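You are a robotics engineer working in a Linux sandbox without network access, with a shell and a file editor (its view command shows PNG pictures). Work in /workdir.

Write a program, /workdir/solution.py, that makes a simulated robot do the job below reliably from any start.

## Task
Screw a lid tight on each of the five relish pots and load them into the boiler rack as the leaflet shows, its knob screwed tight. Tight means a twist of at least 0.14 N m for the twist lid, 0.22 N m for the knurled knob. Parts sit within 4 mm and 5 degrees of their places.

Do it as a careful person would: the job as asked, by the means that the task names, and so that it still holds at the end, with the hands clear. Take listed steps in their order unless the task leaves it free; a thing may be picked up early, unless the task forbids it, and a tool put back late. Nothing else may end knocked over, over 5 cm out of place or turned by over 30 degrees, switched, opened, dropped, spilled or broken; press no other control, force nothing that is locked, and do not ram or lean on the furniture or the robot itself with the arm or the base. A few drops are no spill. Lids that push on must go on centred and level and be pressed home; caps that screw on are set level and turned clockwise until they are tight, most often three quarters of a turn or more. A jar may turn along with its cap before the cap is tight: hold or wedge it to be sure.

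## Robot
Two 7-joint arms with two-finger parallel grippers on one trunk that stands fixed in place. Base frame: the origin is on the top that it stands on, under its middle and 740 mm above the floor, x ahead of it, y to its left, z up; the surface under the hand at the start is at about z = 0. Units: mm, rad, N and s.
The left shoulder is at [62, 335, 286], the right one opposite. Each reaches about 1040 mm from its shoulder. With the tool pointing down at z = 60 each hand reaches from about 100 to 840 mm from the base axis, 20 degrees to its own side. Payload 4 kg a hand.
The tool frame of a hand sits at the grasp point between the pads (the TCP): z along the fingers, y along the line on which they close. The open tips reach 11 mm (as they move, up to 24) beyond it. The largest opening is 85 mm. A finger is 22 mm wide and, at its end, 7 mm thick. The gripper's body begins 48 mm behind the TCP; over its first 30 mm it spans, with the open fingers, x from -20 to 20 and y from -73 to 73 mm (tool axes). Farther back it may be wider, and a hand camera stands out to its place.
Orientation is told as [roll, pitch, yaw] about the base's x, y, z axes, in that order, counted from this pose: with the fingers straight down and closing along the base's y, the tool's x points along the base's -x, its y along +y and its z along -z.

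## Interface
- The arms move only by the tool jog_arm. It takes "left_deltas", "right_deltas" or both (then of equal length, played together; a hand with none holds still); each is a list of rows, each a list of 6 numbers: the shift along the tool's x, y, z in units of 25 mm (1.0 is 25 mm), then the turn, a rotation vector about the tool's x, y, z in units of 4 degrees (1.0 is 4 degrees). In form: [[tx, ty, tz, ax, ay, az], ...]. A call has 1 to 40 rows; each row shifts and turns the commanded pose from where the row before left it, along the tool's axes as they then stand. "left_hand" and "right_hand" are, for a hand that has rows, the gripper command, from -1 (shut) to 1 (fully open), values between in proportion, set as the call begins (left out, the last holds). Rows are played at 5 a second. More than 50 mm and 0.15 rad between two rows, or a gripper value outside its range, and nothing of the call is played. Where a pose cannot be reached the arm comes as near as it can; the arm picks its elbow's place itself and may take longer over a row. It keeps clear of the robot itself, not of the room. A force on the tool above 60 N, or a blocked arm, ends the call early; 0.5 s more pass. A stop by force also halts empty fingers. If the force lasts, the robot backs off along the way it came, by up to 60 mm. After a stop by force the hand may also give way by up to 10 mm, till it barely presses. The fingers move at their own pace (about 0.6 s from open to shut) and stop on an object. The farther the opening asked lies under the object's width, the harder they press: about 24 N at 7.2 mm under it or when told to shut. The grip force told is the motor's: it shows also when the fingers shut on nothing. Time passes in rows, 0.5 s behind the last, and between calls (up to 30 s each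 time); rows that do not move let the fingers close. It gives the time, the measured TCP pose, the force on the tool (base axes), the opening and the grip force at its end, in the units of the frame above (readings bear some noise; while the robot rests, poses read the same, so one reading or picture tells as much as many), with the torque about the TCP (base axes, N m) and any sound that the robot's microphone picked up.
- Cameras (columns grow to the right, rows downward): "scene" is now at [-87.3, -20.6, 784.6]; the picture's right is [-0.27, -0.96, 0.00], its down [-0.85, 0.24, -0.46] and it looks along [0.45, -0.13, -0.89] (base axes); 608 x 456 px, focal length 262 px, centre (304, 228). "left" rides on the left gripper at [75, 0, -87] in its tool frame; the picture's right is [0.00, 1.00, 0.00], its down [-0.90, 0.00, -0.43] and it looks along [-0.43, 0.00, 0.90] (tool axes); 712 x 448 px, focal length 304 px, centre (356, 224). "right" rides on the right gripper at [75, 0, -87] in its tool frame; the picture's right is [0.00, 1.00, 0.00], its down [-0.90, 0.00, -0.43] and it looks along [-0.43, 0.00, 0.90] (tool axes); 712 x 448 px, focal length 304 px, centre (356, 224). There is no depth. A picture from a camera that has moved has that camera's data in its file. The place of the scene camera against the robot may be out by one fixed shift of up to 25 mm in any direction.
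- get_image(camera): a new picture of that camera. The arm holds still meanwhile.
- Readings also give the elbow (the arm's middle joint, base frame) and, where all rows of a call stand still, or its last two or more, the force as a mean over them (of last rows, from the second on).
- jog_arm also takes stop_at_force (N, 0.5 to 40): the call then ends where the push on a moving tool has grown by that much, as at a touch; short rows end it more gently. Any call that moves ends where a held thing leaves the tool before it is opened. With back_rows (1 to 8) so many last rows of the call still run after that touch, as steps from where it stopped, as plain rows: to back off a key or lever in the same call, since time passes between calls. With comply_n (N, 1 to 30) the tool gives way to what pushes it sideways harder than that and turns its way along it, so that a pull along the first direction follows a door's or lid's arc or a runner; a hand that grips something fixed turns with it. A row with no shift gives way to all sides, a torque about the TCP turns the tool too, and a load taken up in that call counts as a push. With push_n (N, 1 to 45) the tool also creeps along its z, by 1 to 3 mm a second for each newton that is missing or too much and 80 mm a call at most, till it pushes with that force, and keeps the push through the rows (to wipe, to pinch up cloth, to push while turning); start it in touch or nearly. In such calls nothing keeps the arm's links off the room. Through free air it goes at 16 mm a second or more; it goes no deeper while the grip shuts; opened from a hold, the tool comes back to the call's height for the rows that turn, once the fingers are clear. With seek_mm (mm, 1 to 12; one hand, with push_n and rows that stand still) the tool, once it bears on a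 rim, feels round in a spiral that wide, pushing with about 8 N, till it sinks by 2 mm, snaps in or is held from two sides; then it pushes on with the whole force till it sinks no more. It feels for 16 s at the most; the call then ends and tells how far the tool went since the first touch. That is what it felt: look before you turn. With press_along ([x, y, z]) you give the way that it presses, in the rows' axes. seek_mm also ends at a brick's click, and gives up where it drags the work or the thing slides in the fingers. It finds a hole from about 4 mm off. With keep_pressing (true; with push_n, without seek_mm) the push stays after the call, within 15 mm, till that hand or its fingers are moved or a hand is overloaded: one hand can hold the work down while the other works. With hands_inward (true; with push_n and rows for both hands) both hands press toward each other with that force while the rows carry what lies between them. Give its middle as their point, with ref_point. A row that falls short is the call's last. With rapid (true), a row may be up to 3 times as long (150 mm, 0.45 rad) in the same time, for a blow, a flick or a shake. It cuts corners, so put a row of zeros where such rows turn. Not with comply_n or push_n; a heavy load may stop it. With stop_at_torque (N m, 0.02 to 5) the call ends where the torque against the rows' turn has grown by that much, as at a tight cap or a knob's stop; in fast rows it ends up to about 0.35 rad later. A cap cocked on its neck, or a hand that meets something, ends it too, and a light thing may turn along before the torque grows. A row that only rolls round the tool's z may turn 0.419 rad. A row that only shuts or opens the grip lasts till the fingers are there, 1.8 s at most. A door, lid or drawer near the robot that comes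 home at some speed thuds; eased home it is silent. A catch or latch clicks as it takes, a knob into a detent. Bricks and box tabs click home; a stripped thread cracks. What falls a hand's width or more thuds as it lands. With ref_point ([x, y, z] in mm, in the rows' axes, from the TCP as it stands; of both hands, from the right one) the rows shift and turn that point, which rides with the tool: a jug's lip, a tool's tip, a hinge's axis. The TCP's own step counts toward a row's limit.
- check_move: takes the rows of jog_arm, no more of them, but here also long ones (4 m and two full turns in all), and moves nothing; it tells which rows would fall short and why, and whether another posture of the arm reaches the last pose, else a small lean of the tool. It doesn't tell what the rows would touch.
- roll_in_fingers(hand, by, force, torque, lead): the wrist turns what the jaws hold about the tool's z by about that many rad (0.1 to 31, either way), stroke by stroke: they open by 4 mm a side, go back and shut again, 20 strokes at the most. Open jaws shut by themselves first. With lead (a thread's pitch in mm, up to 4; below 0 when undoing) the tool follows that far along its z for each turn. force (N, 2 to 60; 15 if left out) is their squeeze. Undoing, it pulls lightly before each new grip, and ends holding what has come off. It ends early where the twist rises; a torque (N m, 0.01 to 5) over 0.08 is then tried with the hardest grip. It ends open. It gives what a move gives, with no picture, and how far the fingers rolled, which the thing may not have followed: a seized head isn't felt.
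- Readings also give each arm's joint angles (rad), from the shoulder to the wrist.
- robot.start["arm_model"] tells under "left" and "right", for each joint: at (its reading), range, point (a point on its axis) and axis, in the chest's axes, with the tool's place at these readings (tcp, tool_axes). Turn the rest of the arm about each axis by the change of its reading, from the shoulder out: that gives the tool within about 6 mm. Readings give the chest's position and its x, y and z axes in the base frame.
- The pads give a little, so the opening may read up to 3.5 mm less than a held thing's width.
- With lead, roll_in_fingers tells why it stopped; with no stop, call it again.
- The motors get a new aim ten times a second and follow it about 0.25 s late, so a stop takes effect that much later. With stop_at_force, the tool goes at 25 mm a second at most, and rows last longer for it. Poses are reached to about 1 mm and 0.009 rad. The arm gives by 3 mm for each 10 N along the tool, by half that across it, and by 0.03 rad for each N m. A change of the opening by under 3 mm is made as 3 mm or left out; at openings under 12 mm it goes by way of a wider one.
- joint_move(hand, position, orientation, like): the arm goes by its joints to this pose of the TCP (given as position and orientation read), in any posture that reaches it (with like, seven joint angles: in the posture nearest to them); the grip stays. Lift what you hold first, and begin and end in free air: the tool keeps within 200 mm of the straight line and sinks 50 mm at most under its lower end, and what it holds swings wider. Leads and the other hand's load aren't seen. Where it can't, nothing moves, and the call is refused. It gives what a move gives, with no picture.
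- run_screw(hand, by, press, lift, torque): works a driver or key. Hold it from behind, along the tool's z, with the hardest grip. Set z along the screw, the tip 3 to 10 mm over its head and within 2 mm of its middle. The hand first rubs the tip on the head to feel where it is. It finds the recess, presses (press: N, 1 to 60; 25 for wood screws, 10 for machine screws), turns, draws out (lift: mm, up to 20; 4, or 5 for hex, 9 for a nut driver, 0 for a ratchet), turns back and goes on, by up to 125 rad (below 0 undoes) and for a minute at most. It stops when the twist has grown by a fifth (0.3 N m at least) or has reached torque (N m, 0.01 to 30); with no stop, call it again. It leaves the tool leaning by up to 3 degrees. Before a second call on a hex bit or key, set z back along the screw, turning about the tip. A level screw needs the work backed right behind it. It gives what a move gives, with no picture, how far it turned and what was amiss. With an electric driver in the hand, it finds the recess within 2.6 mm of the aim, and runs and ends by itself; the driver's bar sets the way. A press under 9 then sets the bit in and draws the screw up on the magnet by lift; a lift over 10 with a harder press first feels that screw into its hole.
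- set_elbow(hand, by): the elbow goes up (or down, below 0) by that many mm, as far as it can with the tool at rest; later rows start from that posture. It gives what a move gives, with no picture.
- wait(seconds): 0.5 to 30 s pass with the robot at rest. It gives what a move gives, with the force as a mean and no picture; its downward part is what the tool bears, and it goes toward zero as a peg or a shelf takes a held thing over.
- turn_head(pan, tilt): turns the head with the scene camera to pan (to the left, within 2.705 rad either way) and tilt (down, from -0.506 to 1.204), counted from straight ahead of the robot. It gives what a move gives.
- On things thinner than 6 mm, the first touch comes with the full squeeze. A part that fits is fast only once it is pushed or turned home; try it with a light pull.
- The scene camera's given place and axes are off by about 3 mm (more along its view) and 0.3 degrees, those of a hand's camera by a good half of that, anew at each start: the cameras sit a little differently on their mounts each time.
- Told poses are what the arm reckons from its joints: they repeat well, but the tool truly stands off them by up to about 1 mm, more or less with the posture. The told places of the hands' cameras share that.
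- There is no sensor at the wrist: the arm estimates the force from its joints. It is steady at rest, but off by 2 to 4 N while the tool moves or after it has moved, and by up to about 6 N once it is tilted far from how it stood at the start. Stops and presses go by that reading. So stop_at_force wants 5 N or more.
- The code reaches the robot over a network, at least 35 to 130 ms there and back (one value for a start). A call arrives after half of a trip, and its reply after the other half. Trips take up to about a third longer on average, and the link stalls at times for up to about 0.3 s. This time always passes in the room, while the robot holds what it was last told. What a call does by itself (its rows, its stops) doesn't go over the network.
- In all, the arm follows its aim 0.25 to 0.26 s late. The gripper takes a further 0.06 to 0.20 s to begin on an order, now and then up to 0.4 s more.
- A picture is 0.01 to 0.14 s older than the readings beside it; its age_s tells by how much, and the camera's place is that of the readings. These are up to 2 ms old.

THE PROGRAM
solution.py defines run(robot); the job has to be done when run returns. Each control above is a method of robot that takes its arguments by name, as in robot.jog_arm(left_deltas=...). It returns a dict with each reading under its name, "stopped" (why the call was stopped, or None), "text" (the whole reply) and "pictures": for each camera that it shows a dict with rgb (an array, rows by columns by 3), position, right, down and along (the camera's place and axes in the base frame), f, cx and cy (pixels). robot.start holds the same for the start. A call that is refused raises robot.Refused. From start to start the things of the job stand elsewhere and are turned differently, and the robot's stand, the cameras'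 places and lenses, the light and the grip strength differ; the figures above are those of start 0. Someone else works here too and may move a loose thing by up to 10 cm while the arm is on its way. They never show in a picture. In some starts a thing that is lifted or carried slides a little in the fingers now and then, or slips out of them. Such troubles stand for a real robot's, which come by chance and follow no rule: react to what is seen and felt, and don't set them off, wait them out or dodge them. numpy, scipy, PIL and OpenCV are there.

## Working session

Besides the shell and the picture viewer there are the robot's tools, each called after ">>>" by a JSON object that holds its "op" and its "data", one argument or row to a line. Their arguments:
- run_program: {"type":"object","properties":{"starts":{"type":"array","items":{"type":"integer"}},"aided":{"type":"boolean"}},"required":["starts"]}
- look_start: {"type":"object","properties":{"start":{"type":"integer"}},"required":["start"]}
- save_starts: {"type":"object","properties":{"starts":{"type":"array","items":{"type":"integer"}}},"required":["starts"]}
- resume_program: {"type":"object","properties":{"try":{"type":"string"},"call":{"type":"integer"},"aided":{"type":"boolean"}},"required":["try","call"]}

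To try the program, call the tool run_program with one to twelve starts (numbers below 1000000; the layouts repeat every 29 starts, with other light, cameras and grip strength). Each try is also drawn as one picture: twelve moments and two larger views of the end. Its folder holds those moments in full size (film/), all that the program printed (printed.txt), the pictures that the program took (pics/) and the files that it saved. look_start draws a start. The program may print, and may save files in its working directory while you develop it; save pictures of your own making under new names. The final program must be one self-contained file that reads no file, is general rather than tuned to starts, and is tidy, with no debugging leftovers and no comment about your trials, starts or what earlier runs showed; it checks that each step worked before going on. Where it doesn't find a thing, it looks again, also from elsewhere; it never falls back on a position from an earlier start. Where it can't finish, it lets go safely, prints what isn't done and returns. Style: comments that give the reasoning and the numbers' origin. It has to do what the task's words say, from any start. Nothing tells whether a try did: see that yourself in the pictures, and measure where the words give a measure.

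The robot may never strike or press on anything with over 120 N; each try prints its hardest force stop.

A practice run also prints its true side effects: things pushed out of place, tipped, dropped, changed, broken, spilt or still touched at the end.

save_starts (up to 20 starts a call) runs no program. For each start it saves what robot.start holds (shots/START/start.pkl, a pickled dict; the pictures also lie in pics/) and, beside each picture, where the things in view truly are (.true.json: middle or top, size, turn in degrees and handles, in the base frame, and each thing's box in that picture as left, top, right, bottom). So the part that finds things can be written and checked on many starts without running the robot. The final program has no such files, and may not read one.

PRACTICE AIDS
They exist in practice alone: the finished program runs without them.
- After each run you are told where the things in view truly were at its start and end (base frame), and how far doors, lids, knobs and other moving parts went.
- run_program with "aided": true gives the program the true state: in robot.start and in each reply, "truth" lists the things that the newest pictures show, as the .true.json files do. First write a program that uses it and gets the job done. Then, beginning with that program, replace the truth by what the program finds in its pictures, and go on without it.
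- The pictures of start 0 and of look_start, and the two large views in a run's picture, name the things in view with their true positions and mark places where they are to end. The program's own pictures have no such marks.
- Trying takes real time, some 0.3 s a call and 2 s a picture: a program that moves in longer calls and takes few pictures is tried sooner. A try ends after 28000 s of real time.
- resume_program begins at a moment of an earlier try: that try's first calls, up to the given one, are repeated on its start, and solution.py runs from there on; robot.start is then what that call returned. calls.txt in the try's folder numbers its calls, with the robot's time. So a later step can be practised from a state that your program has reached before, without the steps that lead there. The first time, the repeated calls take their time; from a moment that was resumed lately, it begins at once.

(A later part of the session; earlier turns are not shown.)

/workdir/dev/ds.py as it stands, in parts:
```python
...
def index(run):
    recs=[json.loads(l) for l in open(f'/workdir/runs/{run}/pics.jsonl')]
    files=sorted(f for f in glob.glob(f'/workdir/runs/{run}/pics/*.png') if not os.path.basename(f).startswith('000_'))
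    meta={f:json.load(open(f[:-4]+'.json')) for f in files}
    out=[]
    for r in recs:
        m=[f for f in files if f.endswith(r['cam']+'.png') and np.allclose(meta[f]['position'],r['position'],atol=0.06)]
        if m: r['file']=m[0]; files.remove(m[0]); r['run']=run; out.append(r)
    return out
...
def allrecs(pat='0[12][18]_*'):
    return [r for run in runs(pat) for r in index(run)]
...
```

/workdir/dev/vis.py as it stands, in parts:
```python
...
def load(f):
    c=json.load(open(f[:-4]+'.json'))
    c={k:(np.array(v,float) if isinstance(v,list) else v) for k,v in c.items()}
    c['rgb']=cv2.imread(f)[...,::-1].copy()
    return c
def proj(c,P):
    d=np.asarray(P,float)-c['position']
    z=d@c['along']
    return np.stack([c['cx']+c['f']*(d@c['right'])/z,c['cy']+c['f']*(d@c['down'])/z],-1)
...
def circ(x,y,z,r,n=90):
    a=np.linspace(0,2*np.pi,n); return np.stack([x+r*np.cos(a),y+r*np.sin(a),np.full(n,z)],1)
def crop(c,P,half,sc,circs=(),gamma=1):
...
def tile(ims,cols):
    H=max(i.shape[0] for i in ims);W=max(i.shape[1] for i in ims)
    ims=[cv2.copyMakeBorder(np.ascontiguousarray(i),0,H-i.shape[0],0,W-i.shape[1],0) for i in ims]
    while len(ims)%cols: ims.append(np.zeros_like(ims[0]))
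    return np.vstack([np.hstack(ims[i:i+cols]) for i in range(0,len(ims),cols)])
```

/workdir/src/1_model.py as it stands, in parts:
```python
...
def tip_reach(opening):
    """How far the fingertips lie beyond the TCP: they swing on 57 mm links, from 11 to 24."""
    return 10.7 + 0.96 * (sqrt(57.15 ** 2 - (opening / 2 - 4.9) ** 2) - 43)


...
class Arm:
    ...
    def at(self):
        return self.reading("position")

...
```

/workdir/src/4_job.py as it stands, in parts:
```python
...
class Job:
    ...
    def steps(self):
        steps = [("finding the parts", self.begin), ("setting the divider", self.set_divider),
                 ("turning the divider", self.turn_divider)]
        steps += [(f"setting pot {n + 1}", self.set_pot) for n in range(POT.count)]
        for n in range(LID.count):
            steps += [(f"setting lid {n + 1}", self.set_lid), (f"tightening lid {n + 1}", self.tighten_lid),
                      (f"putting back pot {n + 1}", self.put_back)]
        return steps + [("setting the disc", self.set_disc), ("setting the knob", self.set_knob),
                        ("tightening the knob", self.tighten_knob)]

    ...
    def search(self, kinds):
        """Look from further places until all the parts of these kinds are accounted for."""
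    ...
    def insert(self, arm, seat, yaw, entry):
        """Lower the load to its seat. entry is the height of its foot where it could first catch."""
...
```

View /workdir/v/a.png

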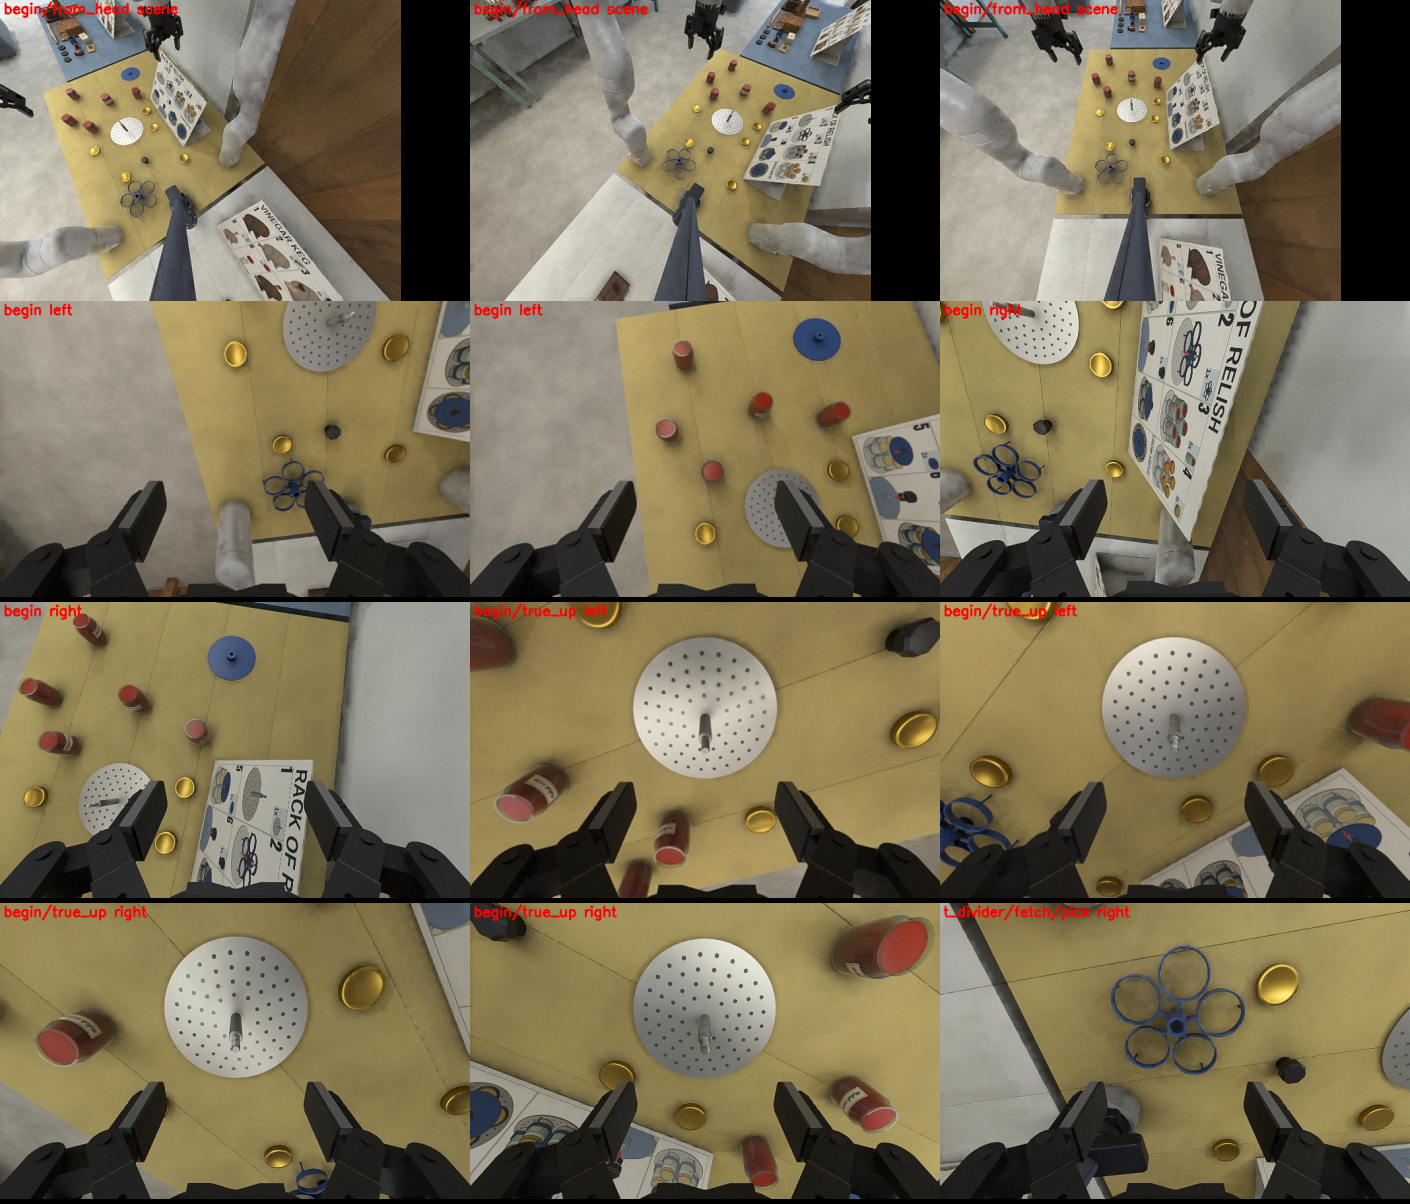

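```bash
cd /workdir; python - <<'E'
import sys; sys.path.insert(0,'dev')
from ds import *; from vis import tile
R=index('021_start16')
sel=[r for r in R if r['step'] in('setting the divider','turning the divider','setting pot 4','setting lid 3','tightening lid 3','putting back pot 3','setting the disc','setting the knob')]
print(len(sel))
ims=[]
for r in sel:
    im=cv2.imread(r['file']); cv2.putText(im,r['step'][-12:]+' '+r['who'][-12:],(5,20),0,0.7,(0,0,255),2); ims.append(cv2.resize(im,None,fx=.6,fy=.6,interpolation=cv2.INTER_AREA))
cv2.imwrite('v/a.png',tile(ims[:24],4))
E
```

```text
27
```

View /workdir/v/a.png

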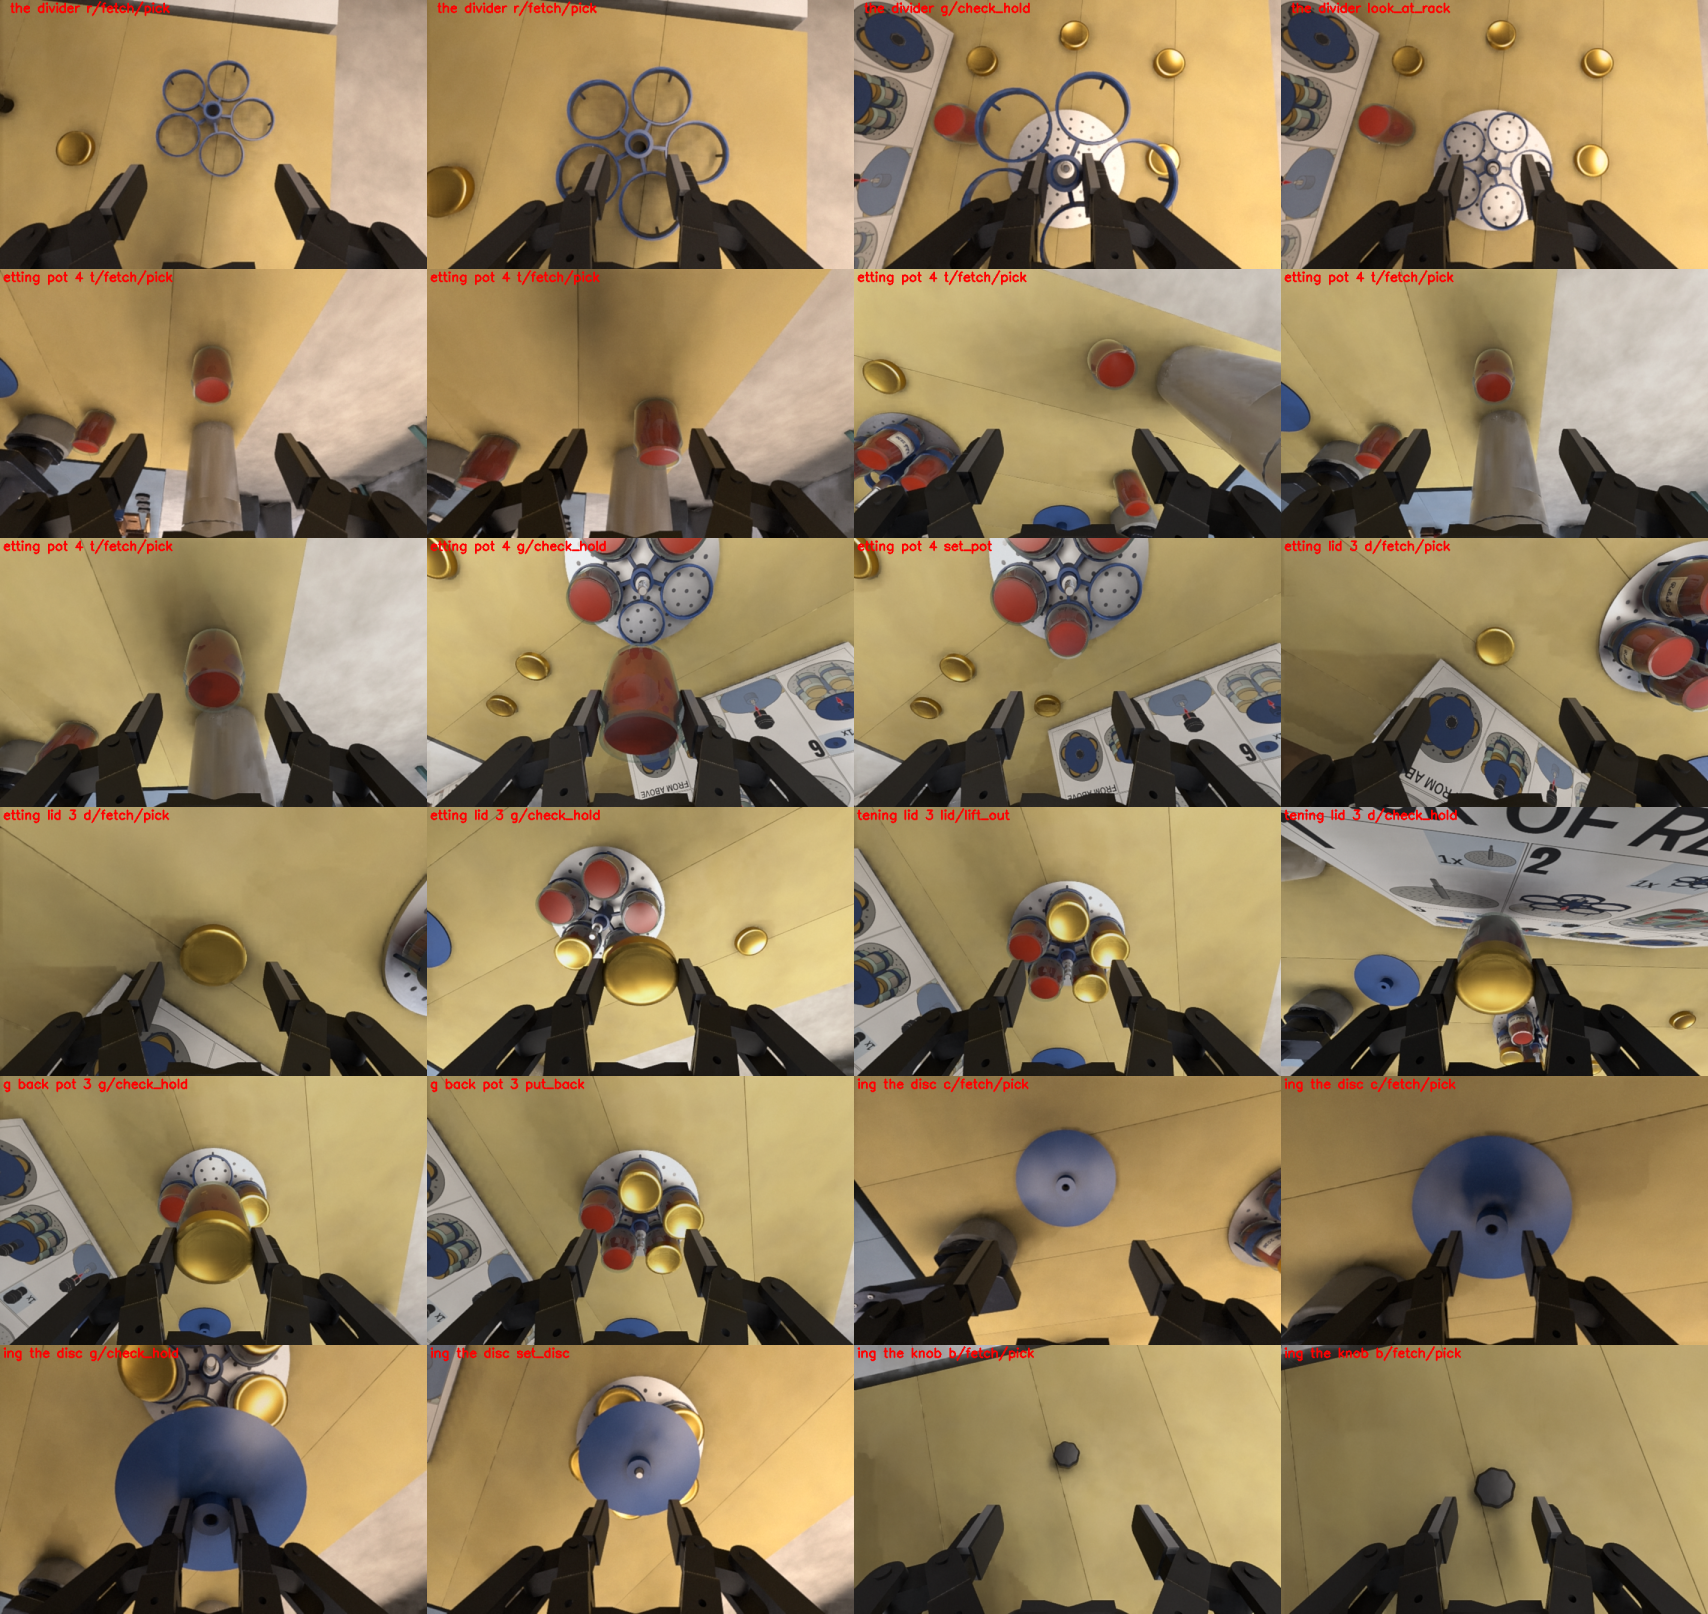

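```bash
cd /workdir; cat > dev/col.py <<'E'
import sys; sys.path.insert(0,'dev')
from ds import *; from vis import *
R=allrecs()
def tablecol(rgb):
    L=np.log(cv2.GaussianBlur(rgb,(0,0),1).astype('f4')+4); u,v=L[...,0]-L[...,1],L[...,2]-L[...,1]
    m=(v<-0.25)&(u<0.35)&(u>-0.1)&(L[...,1]>np.log(50))
    return L,u,v,np.median(u[m]),np.median(v[m]),np.median(L[...,1][m]),m.mean()
from collections import defaultdict
S=defaultdict(list); T=defaultdict(list)
Z={'twist lid':(11,20),'relish pot':(66,15),'clamp disc':(3,60),'knurled knob':(33,12),'boiler rack':(4,86)}
for r in R[::2]:
    c=load(r['file']); L,u,v,u0,v0,l0,fr=tablecol(c['rgb']); T[r['run'],r['cam']].append((u0,v0,np.exp(l0),fr))
    for t in r['truth']:
        if t['name'] in Z and t['foot_top_z'][0]<2 and ('pick' in r['who'] or 'begin' in r['who']):
            z,rad=Z[t['name']]; P=np.vstack([circ(*t['centre'][:2],z,rad*k,12) for k in((1,) if rad>50 else(1,.5))]); q=proj(c,P).astype(int)
            if (q<0).any() or (q[:,0]>=u.shape[1]).any() or (q[:,1]>=(260 if r['cam']!='scene' else 450)).any(): continue
            for x,y in q: S[t['name']].append((u[y,x]-u0,v[y,x]-v0,L[y,x,1]-l0))
for k,v in T.items(): v=np.array(v); print(k,len(v),np.percentile(v,[0,50,100],axis=0).T.round(2).tolist())
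for k,v in S.items(): print(k,len(v),np.percentile(v,[2,10,30,50,70,90,98],axis=0).T.round(2).tolist())
E
python dev/col.py
```

```text
('018_start10', 'scene') 2 [[0.1, 0.1, 0.1], [-0.37, -0.37, -0.37], [135.0, 135.5, 136.0], [0.24, 0.25, 0.25]]
('018_start10', 'left') 12 [[0.12, 0.12, 0.13], [-0.43, -0.41, -0.41], [133.0, 146.5, 167.0], [0.44, 0.56, 0.68]]
('018_start10', 'right') 18 [[0.16, 0.17, 0.18], [-0.46, -0.45, -0.44], [121.0, 133.5, 145.0], [0.42, 0.65, 0.85]]
('018_start11', 'scene') 1 [[0.11, 0.11, 0.11], [-0.37, -0.37, -0.37], [156.0, 156.0, 156.0], [0.22, 0.22, 0.22]]
('018_start11', 'left') 8 [[0.06, 0.07, 0.07], [-0.35, -0.33, -0.31], [146.0, 162.0, 180.0], [0.42, 0.62, 0.78]]
('018_start11', 'right') 19 [[0.07, 0.07, 0.07], [-0.34, -0.33, -0.32], [142.0, 168.0, 188.0], [0.45, 0.6, 0.85]]
('018_start15', 'scene') 2 [[0.11, 0.11, 0.12], [-0.4, -0.39, -0.39], [130.0, 130.0, 130.0], [0.27, 0.3, 0.33]]
('018_start15', 'left') 20 [[0.08, 0.08, 0.09], [-0.38, -0.37, -0.35], [123.0, 148.5, 162.0], [0.32, 0.61, 0.8]]
('018_start15', 'right') 8 [[0.08, 0.08, 0.09], [-0.37, -0.36, -0.35], [130.0, 155.0, 176.0], [0.49, 0.55, 0.69]]
('018_start27', 'scene') 1 [[0.1, 0.1, 0.1], [-0.44, -0.44, -0.44], [130.0, 130.0, 130.0], [0.25, 0.25, 0.25]]
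('018_start27', 'left') 18 [[0.13, 0.14, 0.14], [-0.46, -0.44, -0.43], [140.0, 150.5, 169.0], [0.47, 0.61, 0.82]]
('018_start27', 'right') 12 [[0.15, 0.16, 0.17], [-0.44, -0.42, -0.41], [119.0, 151.5, 169.0], [0.5, 0.64, 0.75]]
('021_start0', 'scene') 2 [[0.15, 0.15, 0.16], [-0.4, -0.4, -0.4], [156.0, 157.5, 159.0], [0.24, 0.24, 0.25]]
('021_start0', 'left') 19 [[0.08, 0.09, 0.1], [-0.4, -0.37, -0.35], [142.0, 173.0, 213.0], [0.31, 0.61, 0.79]]
('021_start0', 'right') 21 [[0.13, 0.14, 0.14], [-0.35, -0.35, -0.34], [138.0, 200.0, 215.0], [0.41, 0.57, 0.78]]
('021_start16', 'scene') 1 [[0.17, 0.17, 0.17], [-0.43, -0.43, -0.43], [181.0, 181.0, 181.0], [0.3, 0.3, 0.3]]
('021_start16', 'left') 21 [[0.11, 0.12, 0.12], [-0.42, -0.4, -0.38], [148.0, 165.0, 185.0], [0.28, 0.64, 0.81]]
('021_start16', 'right') 21 [[0.19, 0.2, 0.2], [-0.48, -0.47, -0.46], [133.0, 155.0, 177.0], [0.36, 0.61, 0.84]]
('021_start2', 'scene') 1 [[0.11, 0.11, 0.11], [-0.44, -0.44, -0.44], [141.0, 141.0, 141.0], [0.2, 0.2, 0.2]]
('021_start2', 'left') 29 [[0.12, 0.13, 0.14], [-0.48, -0.46, -0.45], [106.0, 135.0, 155.0], [0.35, 0.67, 0.76]]
('021_start2', 'right') 11 [[0.1, 0.1, 0.11], [-0.46, -0.45, -0.44], [122.0, 133.0, 172.0], [0.35, 0.62, 0.75]]
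('021_start20', 'scene') 1 [[0.04, 0.04, 0.04], [-0.31, -0.31, -0.31], [111.0, 111.0, 111.0], [0.26, 0.26, 0.26]]
('021_start20', 'left') 30 [[0.18, 0.19, 0.19], [-0.44, -0.43, -0.42], [109.0, 123.0, 137.0], [0.22, 0.6, 0.79]]
('021_start20', 'right') 26 [[0.13, 0.14, 0.15], [-0.43, -0.41, -0.4], [105.0, 124.0, 135.0], [0.31, 0.56, 0.79]]
('021_start23', 'scene') 1 [[0.13, 0.13, 0.13], [-0.42, -0.42, -0.42], [132.0, 132.0, 132.0], [0.21, 0.21, 0.21]]
('021_start23', 'left') 30 [[0.13, 0.13, 0.15], [-0.47, -0.45, -0.44], [109.0, 145.0, 155.0], [0.37, 0.67, 0.83]]
('021_start23', 'right') 9 [[0.12, 0.13, 0.13], [-0.43, -0.43, -0.42], [160.0, 171.0, 193.0], [0.35, 0.58, 0.79]]
('021_start27', 'scene') 1 [[0.1, 0.1, 0.1], [-0.44, -0.44, -0.44], [130.0, 130.0, 130.0], [0.25, 0.25, 0.25]]
('021_start27', 'left') 26 [[0.13, 0.14, 0.14], [-0.46, -0.44, -0.43], [139.0, 156.5, 172.0], [0.47, 0.62, 0.81]]
('021_start27', 'right') 14 [[0.15, 0.16, 0.17], [-0.44, -0.43, -0.41], [131.0, 150.5, 161.0], [0.5, 0.61, 0.75]]
('021_start5', 'scene') 1 [[0.12, 0.12, 0.12], [-0.48, -0.48, -0.48], [134.0, 134.0, 134.0], [0.32, 0.32, 0.32]]
('021_start5', 'left') 17 [[0.13, 0.14, 0.14], [-0.49, -0.48, -0.46], [128.0, 149.0, 162.0], [0.45, 0.59, 0.69]]
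('021_start5', 'right') 21 [[0.11, 0.12, 0.13], [-0.48, -0.47, -0.46], [139.0, 168.0, 181.0], [0.45, 0.6, 0.82]]
('021_start8', 'scene') 2 [[0.09, 0.09, 0.09], [-0.43, -0.42, -0.42], [154.0, 154.0, 154.0], [0.25, 0.28, 0.31]]
('021_start8', 'left') 29 [[0.13, 0.14, 0.14], [-0.46, -0.45, -0.43], [145.0, 166.0, 190.0], [0.28, 0.66, 0.82]]
('021_start8', 'right') 11 [[0.1, 0.1, 0.11], [-0.44, -0.43, -0.42], [116.0, 151.0, 166.0], [0.47, 0.65, 0.74]]
boiler rack 576 [[-0.13, -0.11, -0.1, -0.1, -0.09, -0.07, -0.02], [0.09, 0.32, 0.37, 0.39, 0.4, 0.42, 0.43], [-0.25, -0.13, -0.01, 0.18, 0.3, 0.42, 0.49]]
relish pot 3696 [[0.16, 0.28, 0.47, 0.63, 0.81, 0.96, 1.04], [-0.13, -0.02, 0.09, 0.17, 0.26, 0.32, 0.35], [-1.26, -1.16, -1.01, -0.85, -0.67, -0.35, -0.13]]
clamp disc 348 [[-0.5, -0.48, -0.4, -0.31, -0.23, -0.08, -0.01], [0.02, 0.31, 0.66, 0.76, 0.83, 0.89, 0.91], [-0.69, -0.63, -0.56, -0.45, -0.31, -0.08, 0.1]]
twist lid 5352 [[-0.1, 0.01, 0.07, 0.09, 0.1, 0.12, 0.15], [-0.54, -0.47, -0.42, -0.39, -0.33, -0.17, 0.01], [-0.65, -0.46, -0.27, -0.1, 0.09, 0.31, 0.43]]
knurled knob 1392 [[-0.12, -0.1, -0.09, -0.08, -0.06, -0.0, 0.03], [-0.01, 0.11, 0.36, 0.39, 0.41, 0.44, 0.47], [-1.43, -1.23, -1.06, -0.91, -0.69, -0.51, -0.36]]
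```

```bash
cd /workdir; cat > dev/z.py <<'E'
import sys; sys.path.insert(0,'dev')
from ds import *; from vis import *
import random
R=allrecs(); random.seed(int(sys.argv[3]) if len(sys.argv)>3 else 1)
name,pat=sys.argv[1],sys.argv[2]
import re
sel=[r for r in R if re.search(pat,r['step']+' '+r['who'])]; random.shuffle(sel)
ims=[]
for r in sel[:8]:
    c=load(r['file']); at=np.array(r['read']['position']); t=min([t for t in r['truth'] if t['name']==name],key=lambda t:np.hypot(*(np.array(t['centre'][:2])-at[:2])))
    P=np.array(t['centre']); half=int(1.3*max(t['size'])/2*c['f']/((P-c['position'])@c['along']))+6
    L=np.log(cv2.GaussianBlur(c['rgb'],(0,0),.7).astype('f4')+4); u,v=L[...,0]-L[...,1],L[...,2]-L[...,1]
    m=(v<-0.25)&(u<0.35)&(u>-0.1)&(L[...,1]>np.log(50)); u0,v0=np.median(u[m]),np.median(v[m])
    a=crop(c,P,half,100/half)[::-1,::-1]
    c2=dict(c); c2['rgb']=np.repeat(np.clip((v/v0+1)*80,0,255).astype('u1')[...,None],3,2); b=crop(c2,P,half,100/half)[::-1,::-1]
    c2['rgb']=np.repeat(np.clip(((u0-u)/v0+.5)*100,0,255).astype('u1')[...,None],3,2); d=crop(c2,P,half,100/half)[::-1,::-1]
    ims.append(np.vstack([a,b,d]))
cv2.imwrite(sys.argv[4],tile(ims,8))
E
python dev/z.py "twist lid" "setting lid.*pick" 1 /tmp/a.png; python dev/z.py "relish pot" "setting pot.*pick" 1 /tmp/b.png; python -c "
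import cv2,numpy as np
a,b=cv2.imread('/tmp/a.png'),cv2.imread('/tmp/b.png'); w=min(a.shape[1],b.shape[1]); cv2.imwrite('/workdir/v/a.png',np.vstack([a[:400,:w],b[:,:w]]))"
```

```text
(no output)
```

View /workdir/v/a.png

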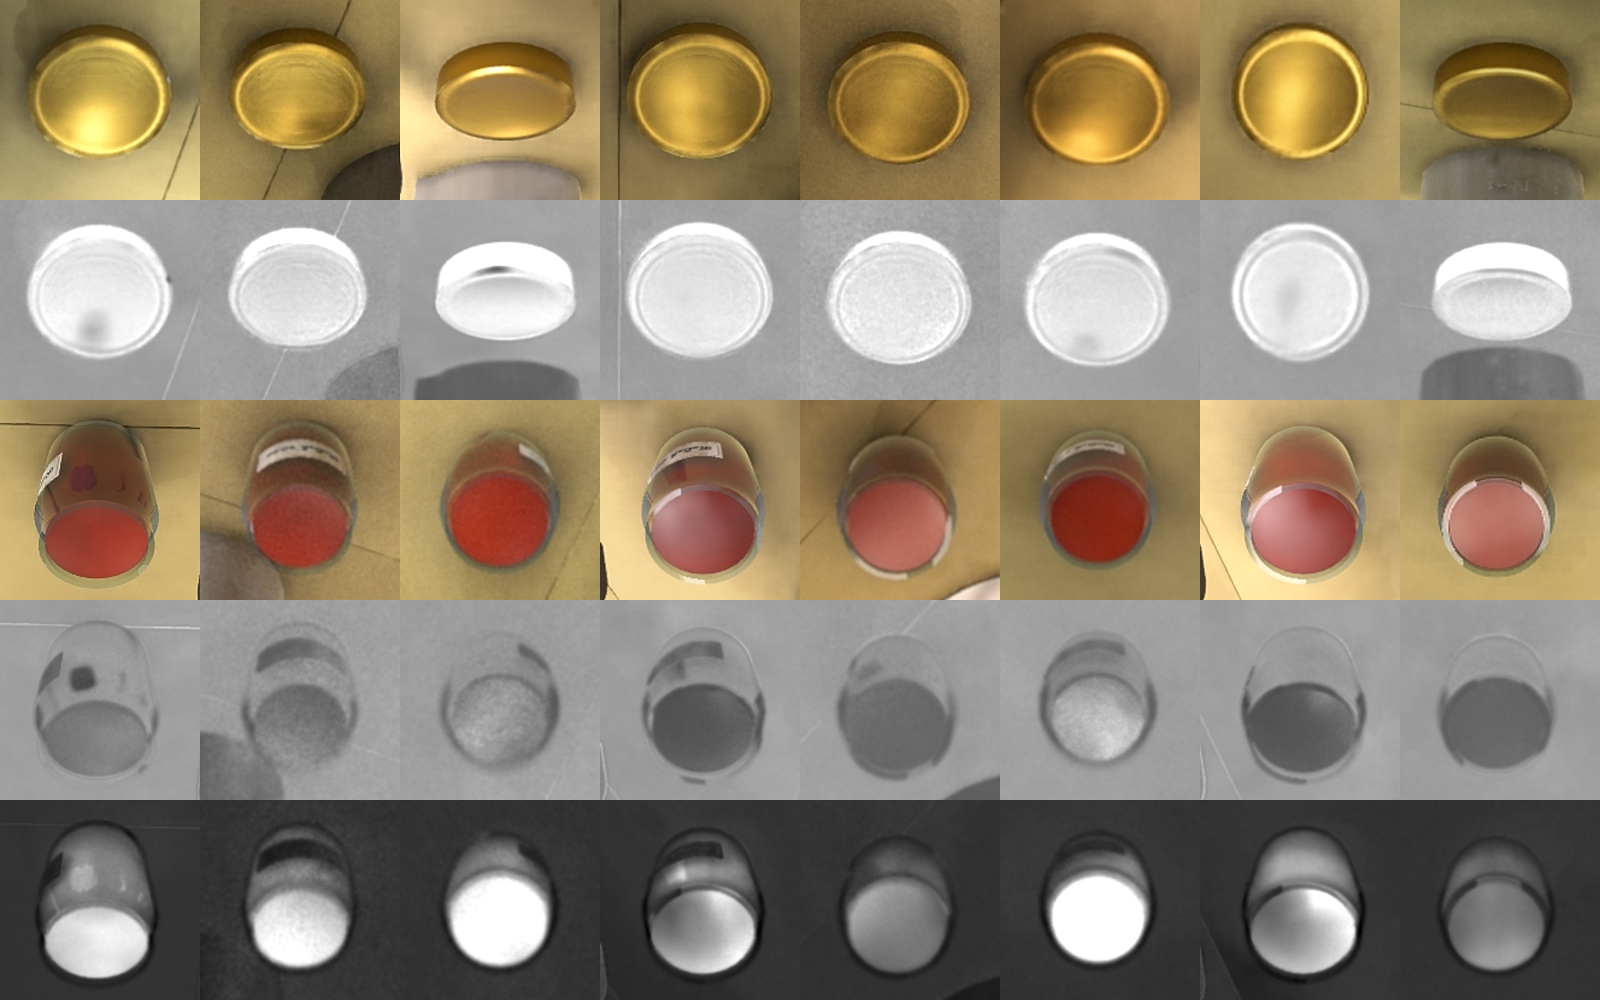

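```bash
cd /workdir; cat > dev/fm.py <<'E'
import sys; sys.path.insert(0,'dev')
from ds import *; from vis import *
from scipy.spatial.transform import Rotation
exec(open('src/1_model.py').read())
R=index('021_start16'); ims=[]
def boxes(opening):
    tip, face = tip_reach(opening), opening / 2
    pad=[(x,y,z) for x in(-12,12) for y,z in((face-1,tip+1),(face+8,tip+1),(face+16,tip-6),(face-1,tip-40),(face+16,tip-40))]
    link=[(x,y,z) for x in(-20,20) for y,z in((face-4,tip-36),(face+33,tip-44),(4,-56),(face+36,-75),(4,-75))]
    palm=[(x,y,z) for x in(-20,38) for y in (0,38) for z in (-70,-80)]
    return [np.array(b)*[1,s,1] for b in(pad,link,palm) for s in(1,-1)]
for w in (85,68,52,40,26):
    r=min([r for r in R if r['read'] and r['who'].endswith(('pick','check_hold'))],key=lambda r:abs(r['read']['grip_width']-w)+r['n']*1e-4)
    c=load(r['file']); im=c['rgb'][...,::-1].copy(); im=(255*(im/255.)**.6).astype('u1')
    ax=Rotation.from_euler('xyz',r['read']['orientation']).as_matrix()@np.diag([-1.,1,-1])
    for b in boxes(r['read']['grip_width']):
        q=proj(c,np.array(r['read']['position'])+b@ax.T); cv2.polylines(im,[cv2.convexHull(q.astype('i4'))],True,(0,0,255),1)
    ims.append(im[150:])
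cv2.imwrite('v/a.png',tile(ims,2))
E
python dev/fm.py; grep -h "LOAD" runs/021*/log.txt | python -c "
import sys,re,numpy as np
for l in sys.stdin:
    m=re.search(r'LOAD (\w+) \[(.*)\] tilt (\d+) ang (\S+)',l); d=np.array(m[2].split(),float)
    if np.abs(d).max()>2 or int(m[3])>1: print(l.strip()[4:],end=' | ')
"; grep -c seek_mm runs/02*/log.txt runs/018*/log.txt
```

```text
LOAD pot [ 2.8  0.1 -1.1] tilt 0 ang -122.0 | LOAD pot [-0.5  2.2 -0.5] tilt 0 ang -77.4 | LOAD knob [-0.7  2.1 -0.1] tilt 0 ang -0.8 | runs/020_start11/log.txt:0
runs/021_start0/log.txt:0
runs/021_start16/log.txt:0
runs/021_start2/log.txt:0
runs/021_start20/log.txt:0
runs/021_start23/log.txt:0
runs/021_start27/log.txt:0
runs/021_start5/log.txt:0
runs/021_start8/log.txt:0
runs/018_start10/log.txt:0
runs/018_start11/log.txt:1
runs/018_start15/log.txt:0
runs/018_start27/log.txt:0
```

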